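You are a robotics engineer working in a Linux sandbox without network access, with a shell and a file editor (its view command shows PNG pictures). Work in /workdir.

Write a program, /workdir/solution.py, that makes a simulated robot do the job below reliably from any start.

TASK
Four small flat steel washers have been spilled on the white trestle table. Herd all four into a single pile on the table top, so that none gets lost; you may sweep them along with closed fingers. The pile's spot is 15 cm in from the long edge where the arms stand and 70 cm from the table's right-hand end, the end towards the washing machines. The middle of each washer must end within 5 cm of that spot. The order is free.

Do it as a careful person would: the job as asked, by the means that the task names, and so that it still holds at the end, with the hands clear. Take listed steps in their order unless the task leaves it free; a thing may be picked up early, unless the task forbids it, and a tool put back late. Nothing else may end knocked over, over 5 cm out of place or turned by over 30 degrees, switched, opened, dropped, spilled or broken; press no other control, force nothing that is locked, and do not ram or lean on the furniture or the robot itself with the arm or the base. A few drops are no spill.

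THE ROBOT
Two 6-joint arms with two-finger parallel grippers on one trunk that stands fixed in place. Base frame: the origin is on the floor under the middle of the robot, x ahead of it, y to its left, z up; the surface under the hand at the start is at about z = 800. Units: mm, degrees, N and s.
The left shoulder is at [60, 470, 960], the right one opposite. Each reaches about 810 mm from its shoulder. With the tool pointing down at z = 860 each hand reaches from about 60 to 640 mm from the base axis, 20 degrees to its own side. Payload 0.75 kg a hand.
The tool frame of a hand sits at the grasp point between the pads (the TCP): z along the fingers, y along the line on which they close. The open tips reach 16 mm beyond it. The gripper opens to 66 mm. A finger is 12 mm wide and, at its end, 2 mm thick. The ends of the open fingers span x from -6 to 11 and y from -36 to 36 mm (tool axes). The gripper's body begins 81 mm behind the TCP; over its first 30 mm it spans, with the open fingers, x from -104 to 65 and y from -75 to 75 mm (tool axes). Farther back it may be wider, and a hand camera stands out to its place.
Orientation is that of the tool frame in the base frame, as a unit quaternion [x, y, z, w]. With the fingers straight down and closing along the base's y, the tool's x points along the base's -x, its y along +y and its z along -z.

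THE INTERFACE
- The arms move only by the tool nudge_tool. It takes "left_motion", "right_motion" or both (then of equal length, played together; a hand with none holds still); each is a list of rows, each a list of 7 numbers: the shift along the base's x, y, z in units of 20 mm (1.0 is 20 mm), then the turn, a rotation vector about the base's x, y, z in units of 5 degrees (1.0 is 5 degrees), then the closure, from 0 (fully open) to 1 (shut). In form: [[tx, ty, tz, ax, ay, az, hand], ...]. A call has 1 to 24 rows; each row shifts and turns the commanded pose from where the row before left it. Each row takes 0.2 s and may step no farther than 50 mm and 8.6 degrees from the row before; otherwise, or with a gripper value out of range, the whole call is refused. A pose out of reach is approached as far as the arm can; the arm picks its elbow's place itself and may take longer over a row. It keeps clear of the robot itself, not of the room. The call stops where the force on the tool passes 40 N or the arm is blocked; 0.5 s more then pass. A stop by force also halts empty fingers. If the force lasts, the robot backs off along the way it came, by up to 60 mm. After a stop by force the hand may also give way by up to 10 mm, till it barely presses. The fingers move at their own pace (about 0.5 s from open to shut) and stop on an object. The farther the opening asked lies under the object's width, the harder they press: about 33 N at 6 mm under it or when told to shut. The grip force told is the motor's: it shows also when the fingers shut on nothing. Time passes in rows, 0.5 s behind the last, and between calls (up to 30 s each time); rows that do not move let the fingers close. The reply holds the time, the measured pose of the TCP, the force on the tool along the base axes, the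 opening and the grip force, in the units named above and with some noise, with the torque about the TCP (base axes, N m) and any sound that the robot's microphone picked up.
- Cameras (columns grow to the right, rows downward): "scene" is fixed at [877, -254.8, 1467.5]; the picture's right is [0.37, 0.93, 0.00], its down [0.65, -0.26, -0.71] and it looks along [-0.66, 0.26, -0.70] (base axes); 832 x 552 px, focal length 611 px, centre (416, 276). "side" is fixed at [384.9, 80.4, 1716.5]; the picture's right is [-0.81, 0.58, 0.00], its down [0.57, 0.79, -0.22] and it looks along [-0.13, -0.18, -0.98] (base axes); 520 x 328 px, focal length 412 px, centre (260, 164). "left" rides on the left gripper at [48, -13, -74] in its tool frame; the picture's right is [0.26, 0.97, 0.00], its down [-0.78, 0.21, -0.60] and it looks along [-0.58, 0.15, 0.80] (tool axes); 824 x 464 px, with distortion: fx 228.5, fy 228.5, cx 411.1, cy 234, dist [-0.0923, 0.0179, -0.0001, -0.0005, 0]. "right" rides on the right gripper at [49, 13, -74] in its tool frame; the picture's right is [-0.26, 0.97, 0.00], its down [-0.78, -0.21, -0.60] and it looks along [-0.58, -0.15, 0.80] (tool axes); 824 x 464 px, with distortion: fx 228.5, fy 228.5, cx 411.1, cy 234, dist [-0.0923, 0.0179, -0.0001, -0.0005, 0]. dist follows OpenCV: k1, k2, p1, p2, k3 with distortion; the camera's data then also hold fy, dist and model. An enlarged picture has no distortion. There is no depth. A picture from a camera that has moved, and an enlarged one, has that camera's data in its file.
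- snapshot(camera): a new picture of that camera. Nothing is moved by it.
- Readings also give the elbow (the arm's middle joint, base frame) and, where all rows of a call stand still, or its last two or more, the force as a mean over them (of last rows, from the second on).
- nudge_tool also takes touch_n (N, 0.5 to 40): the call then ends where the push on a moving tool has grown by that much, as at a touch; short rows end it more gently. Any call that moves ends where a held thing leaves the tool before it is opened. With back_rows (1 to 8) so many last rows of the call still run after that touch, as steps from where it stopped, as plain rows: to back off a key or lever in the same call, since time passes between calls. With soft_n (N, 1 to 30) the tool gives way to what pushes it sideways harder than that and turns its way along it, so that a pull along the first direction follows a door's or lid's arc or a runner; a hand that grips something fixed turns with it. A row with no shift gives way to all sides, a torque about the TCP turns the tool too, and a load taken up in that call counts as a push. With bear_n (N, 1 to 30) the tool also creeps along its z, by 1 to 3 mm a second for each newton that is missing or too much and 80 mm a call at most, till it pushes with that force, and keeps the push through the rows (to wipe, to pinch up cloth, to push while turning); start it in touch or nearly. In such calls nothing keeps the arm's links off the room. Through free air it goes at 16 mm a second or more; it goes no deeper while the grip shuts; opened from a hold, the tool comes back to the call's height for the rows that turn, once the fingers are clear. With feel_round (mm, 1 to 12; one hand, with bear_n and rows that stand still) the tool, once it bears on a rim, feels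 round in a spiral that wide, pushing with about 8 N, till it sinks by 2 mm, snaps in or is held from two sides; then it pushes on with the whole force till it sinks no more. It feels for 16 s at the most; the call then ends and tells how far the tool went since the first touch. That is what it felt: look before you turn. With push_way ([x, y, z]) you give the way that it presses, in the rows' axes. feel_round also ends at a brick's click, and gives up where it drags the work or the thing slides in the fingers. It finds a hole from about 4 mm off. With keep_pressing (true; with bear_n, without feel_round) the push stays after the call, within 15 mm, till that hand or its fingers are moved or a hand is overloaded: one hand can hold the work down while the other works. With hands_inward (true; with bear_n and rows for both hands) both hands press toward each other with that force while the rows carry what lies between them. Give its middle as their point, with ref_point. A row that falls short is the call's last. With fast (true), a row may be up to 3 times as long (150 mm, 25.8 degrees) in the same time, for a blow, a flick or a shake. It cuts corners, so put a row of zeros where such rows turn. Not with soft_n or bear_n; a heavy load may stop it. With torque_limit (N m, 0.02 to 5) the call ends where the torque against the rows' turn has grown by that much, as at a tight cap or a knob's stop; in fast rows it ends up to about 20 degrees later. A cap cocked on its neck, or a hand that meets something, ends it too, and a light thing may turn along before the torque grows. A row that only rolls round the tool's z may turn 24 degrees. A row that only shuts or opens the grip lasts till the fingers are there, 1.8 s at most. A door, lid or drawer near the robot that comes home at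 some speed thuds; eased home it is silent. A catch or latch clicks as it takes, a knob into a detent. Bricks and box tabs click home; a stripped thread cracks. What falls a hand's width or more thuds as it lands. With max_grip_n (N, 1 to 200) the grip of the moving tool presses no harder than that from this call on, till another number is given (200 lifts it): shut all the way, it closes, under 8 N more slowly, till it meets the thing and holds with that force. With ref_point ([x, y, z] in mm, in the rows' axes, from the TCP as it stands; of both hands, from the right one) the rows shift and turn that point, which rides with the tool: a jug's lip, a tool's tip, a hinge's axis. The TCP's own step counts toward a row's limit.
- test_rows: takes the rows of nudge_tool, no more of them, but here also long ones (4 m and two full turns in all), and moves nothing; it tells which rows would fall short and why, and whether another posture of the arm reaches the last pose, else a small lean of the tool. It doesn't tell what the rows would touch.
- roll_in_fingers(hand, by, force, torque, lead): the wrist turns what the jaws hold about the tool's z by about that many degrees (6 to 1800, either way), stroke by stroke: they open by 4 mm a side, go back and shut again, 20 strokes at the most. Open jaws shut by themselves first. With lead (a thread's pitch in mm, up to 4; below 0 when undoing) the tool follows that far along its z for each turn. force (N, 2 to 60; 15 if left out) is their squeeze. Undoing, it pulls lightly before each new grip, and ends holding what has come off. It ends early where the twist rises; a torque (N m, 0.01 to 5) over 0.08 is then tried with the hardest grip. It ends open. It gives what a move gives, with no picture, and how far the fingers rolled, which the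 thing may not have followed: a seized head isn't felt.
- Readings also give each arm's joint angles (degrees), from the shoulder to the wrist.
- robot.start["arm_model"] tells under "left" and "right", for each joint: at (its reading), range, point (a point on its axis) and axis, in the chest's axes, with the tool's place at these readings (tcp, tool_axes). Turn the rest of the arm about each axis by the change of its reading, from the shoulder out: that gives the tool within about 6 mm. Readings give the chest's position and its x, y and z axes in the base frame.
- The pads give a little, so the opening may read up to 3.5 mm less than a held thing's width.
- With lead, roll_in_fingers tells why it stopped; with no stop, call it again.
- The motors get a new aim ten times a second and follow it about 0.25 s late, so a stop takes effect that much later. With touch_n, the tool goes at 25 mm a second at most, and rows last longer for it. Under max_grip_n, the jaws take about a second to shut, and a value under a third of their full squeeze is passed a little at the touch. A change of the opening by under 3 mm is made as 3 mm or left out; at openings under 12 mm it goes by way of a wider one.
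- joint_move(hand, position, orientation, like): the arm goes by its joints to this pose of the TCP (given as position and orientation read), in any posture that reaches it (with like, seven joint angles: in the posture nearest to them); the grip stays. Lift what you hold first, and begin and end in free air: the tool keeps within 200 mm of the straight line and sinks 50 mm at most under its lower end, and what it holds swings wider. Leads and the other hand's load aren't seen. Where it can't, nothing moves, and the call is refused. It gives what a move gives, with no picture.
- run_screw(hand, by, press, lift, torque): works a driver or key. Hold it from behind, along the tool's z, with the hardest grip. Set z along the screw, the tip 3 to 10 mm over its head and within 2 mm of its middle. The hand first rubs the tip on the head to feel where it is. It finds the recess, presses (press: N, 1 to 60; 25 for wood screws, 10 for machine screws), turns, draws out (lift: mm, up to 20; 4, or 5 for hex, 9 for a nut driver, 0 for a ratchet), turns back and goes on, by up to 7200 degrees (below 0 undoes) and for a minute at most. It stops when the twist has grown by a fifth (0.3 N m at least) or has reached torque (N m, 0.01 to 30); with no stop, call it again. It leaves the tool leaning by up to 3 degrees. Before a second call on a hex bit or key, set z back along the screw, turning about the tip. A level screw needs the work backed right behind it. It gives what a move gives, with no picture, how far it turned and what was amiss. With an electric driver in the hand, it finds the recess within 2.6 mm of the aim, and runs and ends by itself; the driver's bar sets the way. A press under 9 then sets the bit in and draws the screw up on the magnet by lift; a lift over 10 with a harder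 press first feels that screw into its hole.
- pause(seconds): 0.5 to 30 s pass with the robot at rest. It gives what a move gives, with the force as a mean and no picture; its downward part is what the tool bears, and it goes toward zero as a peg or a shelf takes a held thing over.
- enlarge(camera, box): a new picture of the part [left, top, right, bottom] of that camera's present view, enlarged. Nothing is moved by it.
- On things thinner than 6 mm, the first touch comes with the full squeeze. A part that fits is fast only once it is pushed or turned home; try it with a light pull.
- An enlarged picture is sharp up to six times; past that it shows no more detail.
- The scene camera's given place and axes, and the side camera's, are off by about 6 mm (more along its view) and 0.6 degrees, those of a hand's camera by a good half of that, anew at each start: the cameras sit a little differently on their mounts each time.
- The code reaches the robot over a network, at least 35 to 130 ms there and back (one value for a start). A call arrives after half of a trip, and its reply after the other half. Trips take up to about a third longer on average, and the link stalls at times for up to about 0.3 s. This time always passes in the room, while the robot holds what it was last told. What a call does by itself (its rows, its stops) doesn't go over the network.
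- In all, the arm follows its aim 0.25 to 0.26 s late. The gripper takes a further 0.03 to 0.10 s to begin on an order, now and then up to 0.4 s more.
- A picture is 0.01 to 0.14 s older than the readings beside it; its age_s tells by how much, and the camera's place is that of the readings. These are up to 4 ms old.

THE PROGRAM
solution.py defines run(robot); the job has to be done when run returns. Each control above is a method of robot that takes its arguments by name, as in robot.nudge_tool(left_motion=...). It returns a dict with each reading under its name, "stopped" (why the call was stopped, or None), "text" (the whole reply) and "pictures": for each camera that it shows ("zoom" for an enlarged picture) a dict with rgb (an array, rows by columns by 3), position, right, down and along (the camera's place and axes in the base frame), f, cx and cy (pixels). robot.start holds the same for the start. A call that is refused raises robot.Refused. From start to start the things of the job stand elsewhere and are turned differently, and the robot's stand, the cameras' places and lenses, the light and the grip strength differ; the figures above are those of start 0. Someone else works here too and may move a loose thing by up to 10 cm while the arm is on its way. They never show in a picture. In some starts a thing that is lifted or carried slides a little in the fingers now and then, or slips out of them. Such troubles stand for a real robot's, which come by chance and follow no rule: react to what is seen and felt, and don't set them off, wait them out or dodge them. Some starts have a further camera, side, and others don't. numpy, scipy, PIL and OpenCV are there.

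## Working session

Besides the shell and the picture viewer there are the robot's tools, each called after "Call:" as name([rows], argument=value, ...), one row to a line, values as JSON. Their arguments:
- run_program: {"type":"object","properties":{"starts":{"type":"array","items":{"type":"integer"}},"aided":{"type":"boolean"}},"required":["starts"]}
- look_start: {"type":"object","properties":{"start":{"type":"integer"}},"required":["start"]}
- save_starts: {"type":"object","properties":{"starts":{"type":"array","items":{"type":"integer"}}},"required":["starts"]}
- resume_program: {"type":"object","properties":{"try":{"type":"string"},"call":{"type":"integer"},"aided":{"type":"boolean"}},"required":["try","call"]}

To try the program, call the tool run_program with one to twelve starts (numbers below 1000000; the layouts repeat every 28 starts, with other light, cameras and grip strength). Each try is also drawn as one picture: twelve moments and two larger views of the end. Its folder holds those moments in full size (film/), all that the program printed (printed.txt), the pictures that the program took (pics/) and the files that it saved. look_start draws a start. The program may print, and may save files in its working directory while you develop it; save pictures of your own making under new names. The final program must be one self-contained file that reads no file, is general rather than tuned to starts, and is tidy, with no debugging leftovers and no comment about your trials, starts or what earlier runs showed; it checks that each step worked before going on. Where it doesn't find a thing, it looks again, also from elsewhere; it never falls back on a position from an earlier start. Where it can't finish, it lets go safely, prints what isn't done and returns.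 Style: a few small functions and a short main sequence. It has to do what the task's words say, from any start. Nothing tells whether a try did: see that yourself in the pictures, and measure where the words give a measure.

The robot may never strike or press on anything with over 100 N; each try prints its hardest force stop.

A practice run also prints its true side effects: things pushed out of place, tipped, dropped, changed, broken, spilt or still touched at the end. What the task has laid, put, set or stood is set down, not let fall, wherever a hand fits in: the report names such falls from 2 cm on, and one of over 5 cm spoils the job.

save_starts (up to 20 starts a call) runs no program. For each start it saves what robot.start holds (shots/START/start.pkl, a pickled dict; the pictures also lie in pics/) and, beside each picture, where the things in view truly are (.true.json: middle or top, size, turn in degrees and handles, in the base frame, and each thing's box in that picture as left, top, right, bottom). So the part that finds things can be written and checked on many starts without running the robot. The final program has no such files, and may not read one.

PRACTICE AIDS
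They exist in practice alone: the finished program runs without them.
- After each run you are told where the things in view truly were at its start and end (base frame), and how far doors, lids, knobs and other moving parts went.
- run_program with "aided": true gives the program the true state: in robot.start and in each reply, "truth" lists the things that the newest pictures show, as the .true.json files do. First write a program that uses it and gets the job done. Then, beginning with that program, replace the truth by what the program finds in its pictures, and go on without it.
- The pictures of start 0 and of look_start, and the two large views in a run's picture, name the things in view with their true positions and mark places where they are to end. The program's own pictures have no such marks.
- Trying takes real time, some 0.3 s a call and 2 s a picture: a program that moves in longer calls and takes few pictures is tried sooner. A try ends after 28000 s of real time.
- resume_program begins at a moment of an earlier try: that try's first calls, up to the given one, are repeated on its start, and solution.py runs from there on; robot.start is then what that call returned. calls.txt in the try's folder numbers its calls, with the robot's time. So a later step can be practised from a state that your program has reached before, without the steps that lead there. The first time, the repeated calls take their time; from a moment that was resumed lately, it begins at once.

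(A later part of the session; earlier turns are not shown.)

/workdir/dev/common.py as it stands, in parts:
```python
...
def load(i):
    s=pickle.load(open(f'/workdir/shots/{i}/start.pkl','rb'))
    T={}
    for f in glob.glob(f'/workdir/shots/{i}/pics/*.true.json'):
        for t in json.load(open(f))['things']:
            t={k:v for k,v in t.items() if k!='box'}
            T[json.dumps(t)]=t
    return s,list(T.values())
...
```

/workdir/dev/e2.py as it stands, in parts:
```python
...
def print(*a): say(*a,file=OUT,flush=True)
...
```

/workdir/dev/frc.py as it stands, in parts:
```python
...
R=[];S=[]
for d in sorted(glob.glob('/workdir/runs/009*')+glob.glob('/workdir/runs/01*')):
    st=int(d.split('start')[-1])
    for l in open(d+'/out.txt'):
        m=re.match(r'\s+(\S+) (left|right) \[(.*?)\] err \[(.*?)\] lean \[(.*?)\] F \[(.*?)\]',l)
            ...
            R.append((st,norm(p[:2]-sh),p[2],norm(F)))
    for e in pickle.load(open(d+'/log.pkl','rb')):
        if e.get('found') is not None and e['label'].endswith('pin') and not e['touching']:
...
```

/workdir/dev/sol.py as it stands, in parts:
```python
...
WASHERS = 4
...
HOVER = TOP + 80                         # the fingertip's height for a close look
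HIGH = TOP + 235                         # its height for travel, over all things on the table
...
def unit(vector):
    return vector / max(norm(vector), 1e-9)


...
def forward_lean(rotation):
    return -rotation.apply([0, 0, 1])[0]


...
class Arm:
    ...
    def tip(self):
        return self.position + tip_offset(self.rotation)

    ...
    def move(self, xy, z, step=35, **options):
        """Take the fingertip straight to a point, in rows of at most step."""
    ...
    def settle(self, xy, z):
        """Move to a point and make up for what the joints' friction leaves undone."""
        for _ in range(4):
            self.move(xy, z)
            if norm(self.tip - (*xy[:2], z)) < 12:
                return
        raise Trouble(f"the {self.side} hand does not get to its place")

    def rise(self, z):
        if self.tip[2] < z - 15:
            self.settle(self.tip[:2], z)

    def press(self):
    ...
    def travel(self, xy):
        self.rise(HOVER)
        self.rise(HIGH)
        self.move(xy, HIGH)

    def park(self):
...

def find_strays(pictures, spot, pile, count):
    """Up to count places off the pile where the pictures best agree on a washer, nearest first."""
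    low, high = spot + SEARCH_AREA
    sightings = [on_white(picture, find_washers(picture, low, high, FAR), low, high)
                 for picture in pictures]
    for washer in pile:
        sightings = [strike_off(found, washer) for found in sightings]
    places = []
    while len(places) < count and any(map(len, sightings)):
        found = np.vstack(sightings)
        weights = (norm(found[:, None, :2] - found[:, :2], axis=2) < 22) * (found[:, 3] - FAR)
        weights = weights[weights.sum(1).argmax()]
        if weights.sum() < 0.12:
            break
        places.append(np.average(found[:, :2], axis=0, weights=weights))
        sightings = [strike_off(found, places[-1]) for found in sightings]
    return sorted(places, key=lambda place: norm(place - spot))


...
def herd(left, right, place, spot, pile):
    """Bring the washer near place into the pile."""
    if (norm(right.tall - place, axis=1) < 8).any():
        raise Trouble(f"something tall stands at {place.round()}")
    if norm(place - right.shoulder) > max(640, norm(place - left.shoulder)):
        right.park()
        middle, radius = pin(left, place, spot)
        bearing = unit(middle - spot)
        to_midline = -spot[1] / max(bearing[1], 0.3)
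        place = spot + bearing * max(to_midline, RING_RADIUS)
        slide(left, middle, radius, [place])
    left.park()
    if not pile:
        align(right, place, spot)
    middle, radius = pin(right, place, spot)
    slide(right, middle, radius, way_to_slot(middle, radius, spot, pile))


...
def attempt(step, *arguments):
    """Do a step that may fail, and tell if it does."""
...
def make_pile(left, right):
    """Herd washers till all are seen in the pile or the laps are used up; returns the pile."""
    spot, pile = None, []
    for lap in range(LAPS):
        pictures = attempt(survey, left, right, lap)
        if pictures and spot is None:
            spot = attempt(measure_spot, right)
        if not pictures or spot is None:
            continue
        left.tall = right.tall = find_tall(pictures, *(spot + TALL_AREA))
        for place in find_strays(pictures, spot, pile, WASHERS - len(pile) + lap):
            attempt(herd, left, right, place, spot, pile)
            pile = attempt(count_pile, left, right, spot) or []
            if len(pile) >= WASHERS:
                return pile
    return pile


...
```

```bash
cd /workdir; python - <<'E'
import re,glob,pickle,numpy as np
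from numpy.linalg import norm
o=[]
for d in sorted(glob.glob('/workdir/runs/009*')+glob.glob('/workdir/runs/01*')):
    sp=np.array(re.search(r'SPOT \[(.*?)\]',open(d+'/out.txt').read())[1].split(),float)
    e=[e for e in pickle.load(open(d+'/log.pkl','rb')) if 'count' in e['label']][-1]
    o.append(max(norm(w[:2]-sp) for w in e['found']))
print(np.sort(o).round())
s=open('dev/sol.py').read()
def rep(a,b):
    global s
    assert s.count(a)==1,(s.count(a),a); s=s.replace(a,b)
rep('''def find_strays(pictures, spot, pile, count):
    """Up to count places off the pile where the pictures best agree on a washer, nearest first."""
''','''def find_strays(pictures, spot, pile, spare):
    """Where the pictures best agree on the missing washers, nearest first; then spare places."""
''')
rep('''    places = []
    while len(places) < count and''','''    places, missing = [], WASHERS - len(pile)
    while len(places) < missing + spare and''')
rep('''    return sorted(places, key=lambda place: norm(place - spot))''','''    return sorted(places[:missing], key=lambda place: norm(place - spot)) + places[missing:]''')
rep('pile, WASHERS - len(pile) + lap)','pile, spare=lap)')
rep('''        self.rise(HOVER)
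        self.rise(HIGH)
        self.move(xy, HIGH)
''','''        """Go over xy at travel height, or as near as the arm gets without stretching."""
        self.rise(HOVER)
        if self.tip[2] < HIGH - 15:
            self.settle(self.drawn_in(self.tip[:2]), HIGH)
        self.move(self.drawn_in(xy), HIGH)

    def drawn_in(self, xy):
        return self.shoulder + unit(xy - self.shoulder) * min(norm(xy - self.shoulder), 560)
''')
rep('''    def rise(self, z):
        if self.tip[2] < z - 15:
            self.settle(self.tip[:2], z)
''','''    def lift(self):
        if self.tip[2] < HOVER - 15:
            self.settle(self.tip[:2], HOVER)
''')
s=s.replace('.rise(HOVER)','.lift()')
rep('''    if not pile:
        align''','''    if not pile and not right.misreading.any():
        align''')
rep('''            pile = attempt(count_pile, left, right, spot) or []
''','''            counted = attempt(count_pile, left, right, spot)
            pile = pile if counted is None else counted
''')
open('dev/sol.py','w').write(s)
E
grep -n 'rise' dev/sol.py; awk 'length>100' dev/sol.py; sed -n 1,40p dev/sol.py; sed -n '/^# -* moving/,$p' dev/sol.py
```

```text
[20. 22. 22. 22. 22. 23. 23. 24. 24. 24. 25. 25. 25. 25. 25. 25. 26. 26.
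 26. 27. 27. 28. 28. 29. 30. 31. 32. 35.]
144:    rise = seen * np.clip((shade[4:] - shade[:-4]) / 0.12, -1, 1)
145:    rows, columns = np.indices(rise.shape)
150:                           for image in (rise, seen))
"""Herd four flat washers into one pile on the white trestle table.

The shut fingers press on a washer and slide it along the top, under the eye of the hand's
camera. The right hand measures the table and makes the pile; the left hand brings in what lies
beyond its reach. Lengths are in mm, in the base frame.
"""
import cv2
import numpy as np
from numpy.linalg import norm
from scipy import ndimage
from scipy.spatial.transform import Rotation

WASHERS = 4
SPOT_FROM_CORNER = np.array([150, 700])  # from the near edge and from the right-hand end
PILE_RADIUS = 38                         # what counts as piled; the task allows 50
RING_RADIUS = 65                         # a washer passes the pile at this distance
SEARCH_AREA = np.array([(-160, -450), (350, 450)])  # corners, from the spot
TALL_AREA = np.array([(-90, -450), (350, 450)])     # nearer the edge the floor shows through
SLOTS = np.array([(1, 1), (1, -1), (-1, -1), (-1, 1)]) / np.sqrt(2)
LAPS = 6

TOP = 800                                # the table top
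FACE = TOP + 2                           # the upper face of a washer
HOVER = TOP + 80                         # the fingertip's height for a close look
HIGH = TOP + 235                         # its height for travel, over all things on the table
RIM_RADII, HOLE_RADIUS = (9, 20), 3.6
FAR, CLOSE, PINNED = 0.5, 0.42, 0.55     # least score of a washer: from afar, close by, pinned

DOWN = Rotation.from_quat([0, 1, 0, 0])
APEX = np.array([7, 0, 17])              # the fingertip's corner that the camera sees, tool frame
BODY, WRIST = 98, 217                    # how far these lie behind the fingertip
PRESS = {"bear_n": 5, "push_way": [0, 0, -1]}
# For the left hand, mirrored for the right one. A hand parks at its last lookout.
SHOULDER = np.array([60, 470])
LOOKOUTS = np.array([(240, 110), (430, 190), (300, 380)])


class Trouble(Exception):
    """A step did not work."""

# ---------------------------------------------------------------- moving

def choose_lean(point, shoulder, tall):
    """The hand's axis, up from a fingertip at point: in reach and clear of the tall places.

    Where it can, it leans away from its camera, which then sees what lies under the fingertip.
    """
    lean = np.mgrid[-0.68:0.69:0.04, -0.68:0.69:0.04].reshape(2, -1).T
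    up = np.sqrt(1 - (lean ** 2).sum(1))
    axes = np.c_[lean, up]
    lowest = BODY * up - np.max(lean @ np.array([(-65, 0), (104, 0), (0, 75), (0, -75)]).T, axis=1)
    stretch = norm(point + WRIST * axes - (*shoulder, 960), axis=1)
    near = tall[(norm(tall - point[:2], axis=1) < 250) & (point[2] < HIGH), None]
    body = point[:2] + BODY * lean + (20, 0)
    gap = (abs(near - body) - (85, 75) * np.sqrt(1 - lean ** 2)).max(2).min(0, initial=np.inf)
    faults = (10 * norm(lean - (-0.2, 0), axis=1), 12 * (lean[:, 0] + 0.1),
              (stretch - 540) / 15, (35 - gap) / 3)
    cost = (np.maximum(faults, 0) ** 2).sum(0)
    return axes[np.where(lowest > 28, cost, np.inf).argmin()]


def forward_lean(rotation):
    return -rotation.apply([0, 0, 1])[0]


def tip_offset(rotation):
    """From the TCP to the point of the fingertip's 12 mm wide end that touches first."""
    return rotation.apply(APEX - (np.interp(forward_lean(rotation), (-0.1, 0.1), (0, 12)), 0, 0))


class Arm:
    """An arm with shut fingers, moved by its fingertip, and the camera on its hand."""

    def __init__(self, robot, side):
        self.robot, self.side, self.reading = robot, side, robot.start
        mirror = (1, 1) if side == "left" else (1, -1)
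        self.shoulder, self.lookouts = SHOULDER * mirror, LOOKOUTS * mirror
        self.tall, self.misreading = np.empty((0, 2)), np.zeros(3)
        self.fingers = self.camera_shift = None
        picture = robot.start["pictures"][side]
        self.apex_in_camera = camera_axes(picture) @ (
            self.position + self.rotation.apply(APEX) - picture["position"])

    @property
    def position(self):
        return self.reading[f"{self.side}_position"] - self.misreading

    @property
    def rotation(self):
        return Rotation.from_quat(self.reading[f"{self.side}_orientation"])

    @property
    def tip(self):
        return self.position + tip_offset(self.rotation)

    def play(self, row=(0,) * 6, count=0, still=1, **options):
        rows = [[*map(float, row), 1.0]] * count + [[0.0] * 6 + [1.0]] * still
        try:
            self.reading = self.robot.nudge_tool(**{f"{self.side}_motion": rows}, **options)
        except self.robot.Refused as refusal:
            raise Trouble(f"a move of the {self.side} arm was refused: {refusal}")
        if self.reading["stopped"]:
            raise Trouble(f"the {self.side} arm was stopped: {self.reading['stopped']}")

    def move(self, xy, z, step=35, **options):
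        """Take the fingertip straight to a point, in rows of at most step."""
        point = np.array([*xy[:2], z], float)
        axis = choose_lean(point, self.shoulder, self.tall)
        goal = Rotation.from_rotvec(unit(np.cross((0, 0, 1), axis)) * np.arccos(axis[2])) * DOWN
        shift = point - tip_offset(goal) - self.position
        turn = (goal * self.rotation.inv()).as_rotvec(degrees=True)
        count = int(max(norm(shift) / step, norm(turn) / 5)) + 1
        self.play(np.r_[shift / 20, turn / 5] / count, count, **options)

    def settle(self, xy, z):
        """Move to a point and make up for what the joints' friction leaves undone."""
        for _ in range(4):
            self.move(xy, z)
            if norm(self.tip - (*xy[:2], z)) < 12:
                return
        raise Trouble(f"the {self.side} hand does not get to its place")

    def lift(self):
        if self.tip[2] < HOVER - 15:
            self.settle(self.tip[:2], HOVER)

    def press(self):
        """Sink till the fingertip bears on something."""
        for _ in range(4):
            before = self.tip[2]
            self.play(still=6, **PRESS)
            if before - self.tip[2] < 2 and self.tip[2] < FACE + 12:
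                return
        raise Trouble(f"the {self.side} fingertip does not get down to the table")

    def travel(self, xy):
        """Go over xy at travel height, or as near as the arm gets without stretching."""
        self.lift()
        if self.tip[2] < HIGH - 15:
            self.settle(self.drawn_in(self.tip[:2]), HIGH)
        self.move(self.drawn_in(xy), HIGH)

    def drawn_in(self, xy):
        return self.shoulder + unit(xy - self.shoulder) * min(norm(xy - self.shoulder), 560)

    def park(self):
        if norm(self.tip - (*self.lookouts[-1], HIGH)) > 40:
            self.travel(self.lookouts[-1])

    def anchor(self, picture):
        """The picture with its camera shifted so that the fingertip is seen where it is read."""
        shift = self.camera_shift @ camera_axes(picture) - self.misreading
        return dict(picture, position=picture["position"] + shift, fingers=self.fingers)

    def look(self):
        return self.anchor(snapshot(self.robot, self.side))

    def look_round(self, shift):
        """Pictures from the lookouts, which also tell where the camera sees the fingertip."""
        self.play(still=3)
        if self.reading[f"{self.side}_gripper_width"] > 4:
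            raise Trouble(f"the {self.side} fingers do not shut")
        pictures = []
        for xy in self.lookouts:
            self.travel(xy + shift)
            pictures.append(snapshot(self.robot, self.side))
        self.park()
        apex, focal = self.apex_in_camera, pictures[0]["f"]
        centre = np.array([pictures[0]["cx"], pictures[0]["cy"]])
        if self.fingers is None:
            self.fingers, pixel = find_fingers(pictures, centre + focal * apex[:2] / apex[2])
            ray = unit(np.r_[pixel - centre, focal])
            self.camera_shift = apex - ray * (ray @ apex)
        return [self.anchor(picture) for picture in pictures]


def snapshot(robot, camera):
    return robot.snapshot(camera=camera)["pictures"][camera]


def fixed_pictures(robot):
    return [snapshot(robot, camera) for camera in robot.start["pictures"]
            if camera not in ("left", "right")]


# ---------------------------------------------------------------- the job

def survey(left, right, lap):
    """Pictures of the table from all cameras, the hands' from other places in each lap."""
    shift = 15 * lap * np.array([np.cos(2 * lap), np.sin(2 * lap)])
    right.park()
    return left.look_round(shift) + right.look_round(shift) + fixed_pictures(right.robot)


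def measure_border(arm, axis, lookouts):
    """Find a border of the table from above, then measure it from close by."""
    for xy in np.array(lookouts, float):
        arm.travel(xy)
        rough = find_border(arm.look(), arm.tip, axis)
        if rough is None:
            continue
        xy[axis] = rough + (28, 0)[axis]
        arm.travel(xy)
        arm.move(xy, TOP + 55)
        fine = find_border(arm.look(), arm.tip, axis)
        if fine is not None and abs(fine - rough) < 40:
            return fine
    raise Trouble(f"the table's {('near edge', 'right-hand end')[axis]} was not found")


def measure_spot(arm):
    edge = measure_border(arm, 0, [(240, -100), (330, -160), (200, -40)])
    end = measure_border(arm, 1, [(edge + 240, y) for y in (-740, -620, -860)])
    arm.park()
    return np.array([edge, end]) + SPOT_FROM_CORNER


def strike_off(found, place):
    """One picture's washers without the one that it shows for this place."""
    distance = norm(found[:, :2] - place[:2], axis=1)
    return found[distance > distance.min(initial=60)]


def find_strays(pictures, spot, pile, spare):
    """Where the pictures best agree on the missing washers, nearest first; then spare places."""
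    low, high = spot + SEARCH_AREA
    sightings = [on_white(picture, find_washers(picture, low, high, FAR), low, high)
                 for picture in pictures]
    for washer in pile:
        sightings = [strike_off(found, washer) for found in sightings]
    places, missing = [], WASHERS - len(pile)
    while len(places) < missing + spare and any(map(len, sightings)):
        found = np.vstack(sightings)
        weights = (norm(found[:, None, :2] - found[:, :2], axis=2) < 22) * (found[:, 3] - FAR)
        weights = weights[weights.sum(1).argmax()]
        if weights.sum() < 0.12:
            break
        places.append(np.average(found[:, :2], axis=0, weights=weights))
        sightings = [strike_off(found, places[-1]) for found in sightings]
    return sorted(places[:missing], key=lambda place: norm(place - spot)) + places[missing:]


def sight(arm, place, z, reach, spot):
    """From this height, the middle and the radius of the washer nearest place, off the pile."""
    arm.move(place, z)
    if forward_lean(arm.rotation) > 0:
        arm.move(place + (35, 0), z)
    for washer in washers_near(arm.look(), place, reach):
        if norm(washer[:2] - spot) > PILE_RADIUS - 8:
            return washer[:2], washer[2]
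    raise Trouble(f"no washer is seen near {place.round()}")


def pin(arm, place, spot):
    """Press the fingertip on the washer near place; returns its middle and its radius."""
    arm.travel(place)
    middle, _ = sight(arm, place, HOVER, 80, spot)
    lead = np.zeros(2)
    for _ in range(4):
        expected = middle
        middle, radius = sight(arm, middle + lead, TOP + 35, 40, spot)
        if norm(middle - expected) > 12:
            continue
        arm.move(middle + lead, TOP + 8, step=6)
        arm.press()
        pinned = find_pinned(arm.look(), arm.tip, radius)
        if pinned is not None:
            if norm(pinned - arm.tip[:2]) < radius - 4.5:
                return pinned, radius
            lead += 0.7 * (pinned - arm.tip[:2])
        arm.lift()
    raise Trouble("the fingertip did not come down on the washer")


def slide(arm, middle, radius, waypoints):
    """Slide the pinned washer through the waypoints, with a look at it before each short leg."""
    aims = [middle]
    for waypoint in waypoints:
        aims.extend(np.linspace(aims[-1], waypoint, int(norm(waypoint - aims[-1]) / 80) + 2)[1:])
    for aim in aims[1:]:
        middle = find_pinned(arm.look(), arm.tip, radius)
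        if middle is None or norm(middle - arm.tip[:2]) > radius:
            raise Trouble("the washer got out from under the fingertip")
        arm.move(arm.tip[:2] + aim - middle, arm.tip[2], step=10, **PRESS)
    arm.lift()


def align(arm, place, spot):
    """Correct the arm's reading of y by where the fixed cameras see a washer that it touched."""
    middle, _ = pin(arm, place, spot)
    arm.park()
    errors = [middle[1] - washer[1] for picture in fixed_pictures(arm.robot)
              for washer in washers_near(picture, middle, 28, FAR)[:1]]
    arm.misreading[1] += sum(errors) / (len(errors) + 0.5)


def way_to_slot(middle, radius, spot, pile):
    """Waypoints round the pile and into the handiest free one of four slots about the spot."""
    bearing = unit(middle - spot)
    slot = max(SLOTS, key=lambda slot: slot @ bearing + min(
        [25] + [norm(spot + 20 * slot - washer[:2]) for washer in pile]))
    sweep = np.angle(complex(*slot) / complex(*bearing))
    angles = np.angle(complex(*bearing)) + np.linspace(0, sweep, int(abs(sweep) / 0.9) + 2)
    ring = spot + RING_RADIUS * np.c_[np.cos(angles), np.sin(angles)]
    return [*ring, spot + (radius + 24) * slot, spot + (radius + 5) * slot]


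def herd(left, right, place, spot, pile):
    """Bring the washer near place into the pile."""
    if (norm(right.tall - place, axis=1) < 8).any():
        raise Trouble(f"something tall stands at {place.round()}")
    if norm(place - right.shoulder) > max(640, norm(place - left.shoulder)):
        right.park()
        middle, radius = pin(left, place, spot)
        bearing = unit(middle - spot)
        to_midline = -spot[1] / max(bearing[1], 0.3)
        place = spot + bearing * max(to_midline, RING_RADIUS)
        slide(left, middle, radius, [place])
    left.park()
    if not pile and not right.misreading.any():
        align(right, place, spot)
    middle, radius = pin(right, place, spot)
    slide(right, middle, radius, way_to_slot(middle, radius, spot, pile))


def count_pile(left, right, spot):
    """The washers in the pile, by a close look with the right hand."""
    left.park()
    if norm(right.tip[:2] - spot) > RING_RADIUS:
        right.travel(spot)
    right.lift()
    right.settle(spot + (8, 0), TOP + 60)
    return washers_near(right.look(), spot, PILE_RADIUS)


def attempt(step, *arguments):
    """Do a step that may fail, and tell if it does."""
    try:
        return step(*arguments)
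    except Trouble as trouble:
        print(f"{step.__name__}: {trouble}")
        return None


def make_pile(left, right):
    """Herd washers till all are seen in the pile or the laps are used up; returns the pile."""
    spot, pile = None, []
    for lap in range(LAPS):
        pictures = attempt(survey, left, right, lap)
        if pictures and spot is None:
            spot = attempt(measure_spot, right)
        if not pictures or spot is None:
            continue
        left.tall = right.tall = find_tall(pictures, *(spot + TALL_AREA))
        for place in find_strays(pictures, spot, pile, spare=lap):
            attempt(herd, left, right, place, spot, pile)
            counted = attempt(count_pile, left, right, spot)
            pile = pile if counted is None else counted
            if len(pile) >= WASHERS:
                return pile
    return pile


def run(robot):
    left, right = Arm(robot, "left"), Arm(robot, "right")
    pile = make_pile(left, right)
    attempt(left.park)
    attempt(right.park)
    if len(pile) >= WASHERS:
        print("Done: all four washers lie in the pile.")
    else:
        print(f"Not done: only {len(pile)} of the {WASHERS} washers were seen in the pile.")
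```

```bash
cd /workdir; python - <<'E'
s=open('dev/sol.py').read()
def rep(a,b):
    global s
    assert s.count(a)==1,(s.count(a),a); s=s.replace(a,b)
i=s.index('WASHERS = 4'); j=s.index('class Trouble')
s=s[:i]+'''WASHERS = 4
LAPS = 6
SPOT_FROM_CORNER = np.array([150, 700])  # from the near edge and from the right-hand end
PILE_RADIUS = 36                         # what counts as piled; the task allows 50
RING_RADIUS = 65                         # a washer passes the pile at this distance
SLOTS = np.array([(1, 1), (1, -1), (-1, -1), (-1, 1)]) / np.sqrt(2)
# Where to look for washers and for tall things: two corners each, from the spot.
SEARCH_AREA = np.array([(-160, -450), (350, 450)])
TALL_AREA = np.array([(-90, -450), (350, 450)])

TOP = 800                                # the table top
FACE = TOP + 2                           # the upper face of a washer
HOVER = TOP + 80                         # the fingertip's height for a close look
HIGH = TOP + 235                         # its height for travel, over all things on the table
RIM_RADII, HOLE_RADIUS = (9, 20), 3.6
FAR, CLOSE, PINNED = 0.5, 0.42, 0.55     # least score of a washer: from afar, close by, pinned

DOWN = Rotation.from_quat([0, 1, 0, 0])
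APEX = np.array([7, 0, 17])              # the fingertip's corner that the camera sees, tool frame
BODY, WRIST = 98, 217                    # how far these lie behind the fingertip
BODY_SIDES = np.array([(-65, 0), (104, 0), (0, 75), (0, -75)])
PRESS = {"bear_n": 5, "push_way": [0, 0, -1]}
# For the left hand, mirrored for the right one. A hand parks at its last lookout.
SHOULDER = np.array([60, 470])
LOOKOUTS = np.array([(240, 110), (430, 190), (300, 380)])


'''+s[j:]
rep('''it leans away from its camera, which then sees what lies under the fingertip.''','''it leans towards its camera, which then sees what lies under the fingertip.''')
rep('''np.max(lean @ np.array([(-65, 0), (104, 0), (0, 75), (0, -75)]).T, axis=1)''','''(lean @ BODY_SIDES.T).max(1)''')
rep('PILE_RADIUS - 8','PILE_RADIUS - 7')
rep('''    if forward_lean(arm.rotation) > 0:
''','''    if forward_lean(arm.rotation) > 0:  # the fingers hide what lies under them
''')
rep('''    lead = np.zeros(2)
''','''    lead = np.zeros(2)  # makes up for where the fingertip lands off its aim
''')
open('dev/sol.py','w').write(s)
E
awk 'length>100' dev/sol.py
cat dev/sol.py dev/harness.py > solution.py
cat >> solution.py <<'E'
_run2 = run
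def run(robot):
    robot.start['pictures'].pop('side', None)
    _run2(robot)
E
```

```text
(no output)
```

Call:
run_program(starts=[58,38,63,56,64,33], aided=true)

```text
start 58: the program crashed; ended at 45 s after 35 calls; force stops 0; side effects: none; picture: runs/013_start58/film.png
truly, at the start (base frame, mm): fender washer middle [304.0, 151.0, 801.0], turned -112.0 degrees; trestle table top [600.0, 25.0, 800.0], turned -90.0 degrees; fender washer middle [348.0, -108.0, 801.0], turned -57.0 degrees; fender washer middle [547.0, 114.0, 801.0], turned -73.0 degrees; fender washer middle [431.0, 171.0, 801.0], turned -46.0 degrees; magazine catch middle [574.0, -243.0, 830.0], slid to -0.0 (shut 0.0, open 4.0); radio tuning knob middle [333.0, -383.0, 856.0], turned to 0.0 degrees (shut 0.0, open 270.0); wax tin middle [627.0, 150.0, 814.0], turned -90.0 degrees; oak sill middle [497.0, 450.0, 808.0], turned -90.0 degrees; nailer magazine middle [642.0, -243.0, 842.0], slid to 0.1 (shut 0.0, open 70.0); radio volume knob middle [331.0, -429.0, 856.0], turned to 0.0 degrees (shut 0.0, open 270.0); radio middle [278.0, -480.0, 896.0], turned 88.0 degrees; primed baseboard middle [657.0, 450.0, 808.0], turned -90.0 degrees
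truly, at the end (base frame, mm): fender washer middle [304.0, 151.0, 801.0], turned -112.0 degrees; trestle table top [600.0, 25.0, 800.0], turned -90.0 degrees; fender washer middle [348.0, -108.0, 801.0], turned -57.0 degrees; fender washer middle [547.0, 114.0, 801.0], turned -73.0 degrees; fender washer middle [431.0, 171.0, 801.0], turned -46.0 degrees; radio middle [278.0, -480.0, 896.0], turned 88.0 degrees; radio tuning knob middle [333.0, -383.0, 856.0], turned to 0.0 degrees (shut 0.0, open 270.0); oak sill middle [497.0, 450.0, 808.0], turned -90.0 degrees; magazine catch middle [574.0, -243.0, 830.0], slid to -0.0 (shut 0.0, open 4.0); nailer magazine middle [642.0, -243.0, 842.0], slid to 0.1 (shut 0.0, open 70.0); primed baseboard middle [657.0, 450.0, 808.0], turned -90.0 degrees
truly, parts that move: magazine catch slides from 0 (shut) to 4 (open) mm: -0 at the start, -0 to -0 on the way, -0 at the end; radio tuning knob turns from 0 (shut) to 270 (open) degrees: 0 at the start, 0 to 0 on the way, 0 at the end; nailer magazine slides from 0 (shut) to 70 (open) mm: 0.1 at the start, 0.1 to 0.1 on the way, 0.1 at the end; radio volume knob turns from 0 (shut) to 270 (open) degrees: 0 at the start, 0 to 0 on the way, 0 at the end; nailer trigger slides from 0 (shut) to 6 (open) mm: -0 at the start, -0 to -0 on the way, -0 at the end; nailer nose slides from 0 (shut) to 6 (open) mm: -0 at the start, -0 to -0 on the way, -0 at the end; compressor fan turns from 0 (shut) to 360 (open) degrees: 0 at the start, 0 to 0 on the way, 0 at the end
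Traceback (most recent call last):
  File "solution.py", line 591, in run
    _run2(robot)
    ~~~~~^^^^^^^
  File "solution.py", line 582, in run
    try: _run(_Spy(robot))
         ~~~~^^^^^^^^^^^^^
  File "solution.py", line 509, in run
    pile = make_pile(left, right)
  File "solution.py", line 498, in make_pile
    for place in find_strays(pictures, spot, pile, spare=lap):
                 ~~~~~~~~~~~^^^^^^^^^^^^^^^^^^^^^^^^^^^^^^^^^
TypeError: g() got an unexpected keyword argument 'spare'

start 38: the program crashed; ended at 43 s after 32 calls; force stops 0; side effects: none; picture: runs/013_start38/film.png
truly, at the start (base frame, mm): fender washer middle [375.0, 130.0, 801.0], turned 115.0 degrees; trestle table top [600.0, 25.0, 800.0], turned -90.0 degrees; fender washer middle [392.0, -96.0, 801.0], turned -67.0 degrees; fender washer middle [456.0, 93.0, 801.0], turned 175.0 degrees; fender washer middle [428.0, 219.0, 801.0], turned -173.0 degrees; oak sill middle [514.0, 450.0, 808.0], turned -90.0 degrees; wax tin middle [644.0, 150.0, 814.0], turned -90.0 degrees; radio tuning knob middle [333.0, -383.0, 856.0], turned to 0.0 degrees (shut 0.0, open 270.0); magazine catch middle [574.0, -243.0, 830.0], slid to -0.0 (shut 0.0, open 4.0); radio volume knob middle [331.0, -429.0, 856.0], turned to 0.0 degrees (shut 0.0, open 270.0)
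truly, at the end (base frame, mm): fender washer middle [375.0, 130.0, 801.0], turned 115.0 degrees; trestle table top [600.0, 25.0, 800.0], turned -90.0 degrees; fender washer middle [392.0, -96.0, 801.0], turned -67.0 degrees; fender washer middle [456.0, 93.0, 801.0], turned 175.0 degrees; fender washer middle [428.0, 219.0, 801.0], turned -173.0 degrees; radio middle [278.0, -480.0, 896.0], turned 88.0 degrees; oak sill middle [514.0, 450.0, 808.0], turned -90.0 degrees; magazine catch middle [574.0, -243.0, 830.0], slid to -0.0 (shut 0.0, open 4.0); nailer magazine middle [642.0, -243.0, 842.0], slid to 0.1 (shut 0.0, open 70.0); primed baseboard middle [674.0, 450.0, 808.0], turned -90.0 degrees
truly, parts that move: radio tuning knob turns from 0 (shut) to 270 (open) degrees: 0 at the start, 0 to 0 on the way, 0 at the end; magazine catch slides from 0 (shut) to 4 (open) mm: -0 at the start, -0 to -0 on the way, -0 at the end; radio volume knob turns from 0 (shut) to 270 (open) degrees: 0 at the start, 0 to 0 on the way, 0 at the end; nailer magazine slides from 0 (shut) to 70 (open) mm: 0.1 at the start, 0.1 to 0.1 on the way, 0.1 at the end; nailer trigger slides from 0 (shut) to 6 (open) mm: -0 at the start, -0 to -0 on the way, -0 at the end; nailer nose slides from 0 (shut) to 6 (open) mm: -0 at the start, -0 to -0 on the way, -0 at the end; compressor fan turns from 0 (shut) to 360 (open) degrees: 0 at the start, 0 to 0 on the way, 0 at the end
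Traceback (most recent call last):
  File "solution.py", line 591, in run
    _run2(robot)
    ~~~~~^^^^^^^
  File "solution.py", line 582, in run
    try: _run(_Spy(robot))
         ~~~~^^^^^^^^^^^^^
  File "solution.py", line 509, in run
    pile = make_pile(left, right)
  File "solution.py", line 498, in make_pile
    for place in find_strays(pictures, spot, pile, spare=lap):
                 ~~~~~~~~~~~^^^^^^^^^^^^^^^^^^^^^^^^^^^^^^^^^
TypeError: g() got an unexpected keyword argument 'spare'

start 63: the program crashed; ended at 44 s after 34 calls; force stops 0; side effects: none; picture: runs/013_start63/film.png
truly, at the start (base frame, mm): fender washer middle [260.0, 124.0, 801.0], turned -26.0 degrees; trestle table top [600.0, -25.0, 800.0], turned -90.0 degrees; fender washer middle [305.0, -249.0, 801.0], turned 165.0 degrees; fender washer middle [503.0, 102.0, 801.0], turned 155.0 degrees; fender washer middle [393.0, 248.0, 801.0], turned -97.0 degrees; wax tin middle [600.0, 142.0, 814.0], turned -90.0 degrees; oak sill middle [470.0, 442.0, 808.0], turned -90.0 degrees; primed baseboard middle [630.0, 442.0, 808.0], turned -90.0 degrees; door casing piece middle [715.0, 30.0, 807.0], turned -86.0 degrees; radio tuning knob middle [333.0, -433.0, 856.0], turned to 0.0 degrees (shut 0.0, open 270.0); magazine catch middle [574.0, -293.0, 830.0], slid to -0.0 (shut 0.0, open 4.0)
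truly, at the end (base frame, mm): fender washer middle [260.0, 124.0, 801.0], turned -26.0 degrees; trestle table top [600.0, -25.0, 800.0], turned -90.0 degrees; fender washer middle [305.0, -249.0, 801.0], turned 165.0 degrees; fender washer middle [503.0, 102.0, 801.0], turned 155.0 degrees; fender washer middle [393.0, 248.0, 801.0], turned -97.0 degrees; radio tuning knob middle [333.0, -433.0, 856.0], turned to 0.0 degrees (shut 0.0, open 270.0); radio middle [278.0, -530.0, 896.0], turned 88.0 degrees; oak sill middle [470.0, 442.0, 808.0], turned -90.0 degrees; magazine catch middle [574.0, -293.0, 830.0], slid to -0.0 (shut 0.0, open 4.0); primed baseboard middle [630.0, 442.0, 808.0], turned -90.0 degrees; nailer magazine middle [642.0, -293.0, 842.0], slid to 0.1 (shut 0.0, open 70.0); wax tin middle [600.0, 142.0, 814.0], turned -90.0 degrees
truly, parts that move: radio tuning knob turns from 0 (shut) to 270 (open) degrees: 0 at the start, 0 to 0 on the way, 0 at the end; magazine catch slides from 0 (shut) to 4 (open) mm: -0 at the start, -0 to -0 on the way, -0 at the end; nailer magazine slides from 0 (shut) to 70 (open) mm: 0.1 at the start, 0.1 to 0.1 on the way, 0.1 at the end; nailer nose slides from 0 (shut) to 6 (open) mm: -0 at the start, -0 to -0 on the way, -0 at the end; radio volume knob turns from 0 (shut) to 270 (open) degrees: 0 at the start, 0 to 0 on the way, 0 at the end; nailer trigger slides from 0 (shut) to 6 (open) mm: -0 at the start, -0 to -0 on the way, -0 at the end; compressor fan turns from 0 (shut) to 360 (open) degrees: 0 at the start, 0 to 0 on the way, 0 at the end
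Traceback (most recent call last):
  File "solution.py", line 591, in run
    _run2(robot)
    ~~~~~^^^^^^^
  File "solution.py", line 582, in run
    try: _run(_Spy(robot))
         ~~~~^^^^^^^^^^^^^
  File "solution.py", line 509, in run
    pile = make_pile(left, right)
  File "solution.py", line 498, in make_pile
    for place in find_strays(pictures, spot, pile, spare=lap):
                 ~~~~~~~~~~~^^^^^^^^^^^^^^^^^^^^^^^^^^^^^^^^^
TypeError: g() got an unexpected keyword argument 'spare'

start 56: the program crashed; ended at 46 s after 34 calls; force stops 0; side effects: none; picture: runs/013_start56/film.png
truly, at the start (base frame, mm): fender washer middle [289.0, 69.0, 801.0], turned 135.0 degrees; trestle table top [600.0, -75.0, 800.0], turned -90.0 degrees; fender washer middle [360.0, -226.0, 801.0], turned -63.0 degrees; fender washer middle [589.0, -60.0, 801.0], turned -133.0 degrees; fender washer middle [445.0, 106.0, 801.0], turned -36.0 degrees; magazine catch middle [574.0, -343.0, 830.0], slid to -0.0 (shut 0.0, open 4.0); radio tuning knob middle [333.0, -483.0, 856.0], turned to 0.0 degrees (shut 0.0, open 270.0); nailer magazine middle [642.0, -343.0, 842.0], slid to 0.1 (shut 0.0, open 70.0); radio volume knob middle [331.0, -529.0, 856.0], turned to 0.0 degrees (shut 0.0, open 270.0); oak sill middle [501.0, 350.0, 808.0], turned -90.0 degrees; radio middle [278.0, -580.0, 896.0], turned 88.0 degrees; wax tin middle [631.0, 50.0, 814.0], turned -90.0 degrees; brad nailer middle [680.0, -415.0, 830.0], turned -90.0 degrees; nailer trigger middle [700.0, -428.0, 830.0], slid to -0.0 (shut 0.0, open 6.0); nailer nose middle [750.0, -319.0, 830.0], slid to -0.0 (shut 0.0, open 6.0); door casing piece middle [746.0, -62.0, 807.0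], turned -86.0 degrees
truly, at the end (base frame, mm): fender washer middle [289.0, 69.0, 801.0], turned 135.0 degrees; trestle table top [600.0, -75.0, 800.0], turned -90.0 degrees; fender washer middle [360.0, -226.0, 801.0], turned -63.0 degrees; fender washer middle [589.0, -60.0, 801.0], turned -133.0 degrees; fender washer middle [445.0, 106.0, 801.0], turned -36.0 degrees; radio tuning knob middle [333.0, -483.0, 856.0], turned to 0.0 degrees (shut 0.0, open 270.0); radio volume knob middle [331.0, -529.0, 856.0], turned to 0.0 degrees (shut 0.0, open 270.0); radio middle [278.0, -580.0, 896.0], turned 88.0 degrees; oak sill middle [501.0, 350.0, 808.0], turned -90.0 degrees; nailer magazine middle [642.0, -343.0, 842.0], slid to 0.1 (shut 0.0, open 70.0); primed baseboard middle [661.0, 350.0, 808.0], turned -90.0 degrees
truly, parts that move: magazine catch slides from 0 (shut) to 4 (open) mm: -0 at the start, -0 to -0 on the way, -0 at the end; radio tuning knob turns from 0 (shut) to 270 (open) degrees: 0 at the start, 0 to 0 on the way, 0 at the end; nailer magazine slides from 0 (shut) to 70 (open) mm: 0.1 at the start, 0.1 to 0.1 on the way, 0.1 at the end; radio volume knob turns from 0 (shut) to 270 (open) degrees: 0 at the start, 0 to 0 on the way, 0 at the end; nailer trigger slides from 0 (shut) to 6 (open) mm: -0 at the start, -0 to -0 on the way, -0 at the end; nailer nose slides from 0 (shut) to 6 (open) mm: -0 at the start, -0 to -0 on the way, -0 at the end; compressor fan turns from 0 (shut) to 360 (open) degrees: 0 at the start, 0 to 0 on the way, 0 at the end
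Traceback (most recent call last):
  File "solution.py", line 591, in run
    _run2(robot)
    ~~~~~^^^^^^^
  File "solution.py", line 582, in run
    try: _run(_Spy(robot))
         ~~~~^^^^^^^^^^^^^
  File "solution.py", line 509, in run
    pile = make_pile(left, right)
  File "solution.py", line 498, in make_pile
    for place in find_strays(pictures, spot, pile, spare=lap):
                 ~~~~~~~~~~~^^^^^^^^^^^^^^^^^^^^^^^^^^^^^^^^^
TypeError: g() got an unexpected keyword argument 'spare'

start 64: the program crashed; ended at 46 s after 33 calls; force stops 0; side effects: none; picture: runs/013_start64/film.png
truly, at the start (base frame, mm): fender washer middle [297.0, 196.0, 801.0], turned 133.0 degrees; trestle table top [600.0, 25.0, 800.0], turned -90.0 degrees; fender washer middle [278.0, -169.0, 801.0], turned 122.0 degrees; fender washer middle [389.0, 112.0, 801.0], turned -82.0 degrees; fender washer middle [329.0, 211.0, 801.0], turned -126.0 degrees; wax tin middle [517.0, 150.0, 814.0], turned -90.0 degrees; oak sill middle [387.0, 450.0, 808.0], turned -90.0 degrees; primed baseboard middle [547.0, 450.0, 808.0], turned -90.0 degrees; door casing piece middle [632.0, 38.0, 807.0], turned -86.0 degrees; radio tuning knob middle [333.0, -383.0, 856.0], turned to 0.0 degrees (shut 0.0, open 270.0); magazine catch middle [574.0, -243.0, 830.0], slid to -0.0 (shut 0.0, open 4.0)
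truly, at the end (base frame, mm): fender washer middle [297.0, 196.0, 801.0], turned 133.0 degrees; trestle table top [600.0, 25.0, 800.0], turned -90.0 degrees; fender washer middle [278.0, -169.0, 801.0], turned 122.0 degrees; fender washer middle [389.0, 112.0, 801.0], turned -82.0 degrees; fender washer middle [329.0, 211.0, 801.0], turned -126.0 degrees; radio middle [278.0, -480.0, 896.0], turned 88.0 degrees; radio tuning knob middle [333.0, -383.0, 856.0], turned to 0.0 degrees (shut 0.0, open 270.0); oak sill middle [387.0, 450.0, 808.0], turned -90.0 degrees; primed baseboard middle [547.0, 450.0, 808.0], turned -90.0 degrees; magazine catch middle [574.0, -243.0, 830.0], slid to -0.0 (shut 0.0, open 4.0); wax tin middle [517.0, 150.0, 814.0], turned -90.0 degrees; nailer magazine middle [642.0, -243.0, 842.0], slid to 0.1 (shut 0.0, open 70.0)
truly, parts that move: radio tuning knob turns from 0 (shut) to 270 (open) degrees: 0 at the start, 0 to 0 on the way, 0 at the end; magazine catch slides from 0 (shut) to 4 (open) mm: -0 at the start, -0 to -0 on the way, -0 at the end; nailer magazine slides from 0 (shut) to 70 (open) mm: 0.1 at the start, 0.1 to 0.1 on the way, 0.1 at the end; nailer trigger slides from 0 (shut) to 6 (open) mm: -0 at the start, -0 to -0 on the way, -0 at the end; nailer nose slides from 0 (shut) to 6 (open) mm: -0 at the start, -0 to -0 on the way, -0 at the end; radio volume knob turns from 0 (shut) to 270 (open) degrees: 0 at the start, 0 to 0 on the way, 0 at the end; compressor fan turns from 0 (shut) to 360 (open) degrees: 0 at the start, 0 to 0 on the way, 0 at the end
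Traceback (most recent call last):
  File "solution.py", line 591, in run
    _run2(robot)
    ~~~~~^^^^^^^
  File "solution.py", line 582, in run
    try: _run(_Spy(robot))
         ~~~~^^^^^^^^^^^^^
  File "solution.py", line 509, in run
    pile = make_pile(left, right)
  File "solution.py", line 498, in make_pile
    for place in find_strays(pictures, spot, pile, spare=lap):
                 ~~~~~~~~~~~^^^^^^^^^^^^^^^^^^^^^^^^^^^^^^^^^
TypeError: g() got an unexpected keyword argument 'spare'

start 33: the program crashed; ended at 45 s after 33 calls; force stops 0; side effects: none; picture: runs/013_start33/film.png
truly, at the start (base frame, mm): fender washer middle [223.0, 130.0, 801.0], turned 90.0 degrees; trestle table top [600.0, 25.0, 800.0], turned -90.0 degrees; fender washer middle [289.0, -134.0, 801.0], turned -9.0 degrees; fender washer middle [463.0, 30.0, 801.0], turned 131.0 degrees; fender washer middle [359.0, 181.0, 801.0], turned -100.0 degrees; oak sill middle [419.0, 450.0, 808.0], turned -90.0 degrees; wax tin middle [549.0, 150.0, 814.0], turned -90.0 degrees; primed baseboard middle [579.0, 450.0, 808.0], turned -90.0 degrees; radio tuning knob middle [333.0, -383.0, 856.0], turned to 0.0 degrees (shut 0.0, open 270.0); magazine catch middle [574.0, -243.0, 830.0], slid to -0.0 (shut 0.0, open 4.0); door casing piece middle [664.0, 38.0, 807.0], turned -86.0 degrees; radio volume knob middle [331.0, -429.0, 856.0], turned to 0.0 degrees (shut 0.0, open 270.0); nailer magazine middle [642.0, -243.0, 842.0], slid to 0.1 (shut 0.0, open 70.0); radio middle [278.0, -480.0, 896.0], turned 88.0 degrees; casing backing block middle [799.0, 50.0, 819.0], turned -90.0 degrees
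truly, at the end (base frame, mm): fender washer middle [223.0, 130.0, 801.0], turned 90.0 degrees; trestle table top [600.0, 25.0, 800.0], turned -90.0 degrees; fender washer middle [289.0, -134.0, 801.0], turned -9.0 degrees; fender washer middle [463.0, 30.0, 801.0], turned 131.0 degrees; fender washer middle [359.0, 181.0, 801.0], turned -100.0 degrees; radio middle [278.0, -480.0, 896.0], turned 88.0 degrees; radio tuning knob middle [333.0, -383.0, 856.0], turned to 0.0 degrees (shut 0.0, open 270.0); oak sill middle [419.0, 450.0, 808.0], turned -90.0 degrees; primed baseboard middle [579.0, 450.0, 808.0], turned -90.0 degrees; magazine catch middle [574.0, -243.0, 830.0], slid to -0.0 (shut 0.0, open 4.0); wax tin middle [549.0, 150.0, 814.0], turned -90.0 degrees; nailer magazine middle [642.0, -243.0, 842.0], slid to 0.1 (shut 0.0, open 70.0)
truly, parts that move: radio tuning knob turns from 0 (shut) to 270 (open) degrees: 0 at the start, 0 to 0 on the way, 0 at the end; magazine catch slides from 0 (shut) to 4 (open) mm: -0 at the start, -0 to -0 on the way, -0 at the end; radio volume knob turns from 0 (shut) to 270 (open) degrees: 0 at the start, 0 to 0 on the way, 0 at the end; nailer magazine slides from 0 (shut) to 70 (open) mm: 0.1 at the start, 0.1 to 0.1 on the way, 0.1 at the end; nailer trigger slides from 0 (shut) to 6 (open) mm: -0 at the start, -0 to -0 on the way, -0 at the end; nailer nose slides from 0 (shut) to 6 (open) mm: -0 at the start, -0 to -0 on the way, -0 at the end; compressor fan turns from 0 (shut) to 360 (open) degrees: 0 at the start, 0 to 0 on the way, 0 at the end
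Traceback (most recent call last):
  File "solution.py", line 591, in run
    _run2(robot)
    ~~~~~^^^^^^^
  File "solution.py", line 582, in run
    try: _run(_Spy(robot))
         ~~~~^^^^^^^^^^^^^
  File "solution.py", line 509, in run
    pile = make_pile(left, right)
  File "solution.py", line 498, in make_pile
    for place in find_strays(pictures, spot, pile, spare=lap):
                 ~~~~~~~~~~~^^^^^^^^^^^^^^^^^^^^^^^^^^^^^^^^^
TypeError: g() got an unexpected keyword argument 'spare'
```

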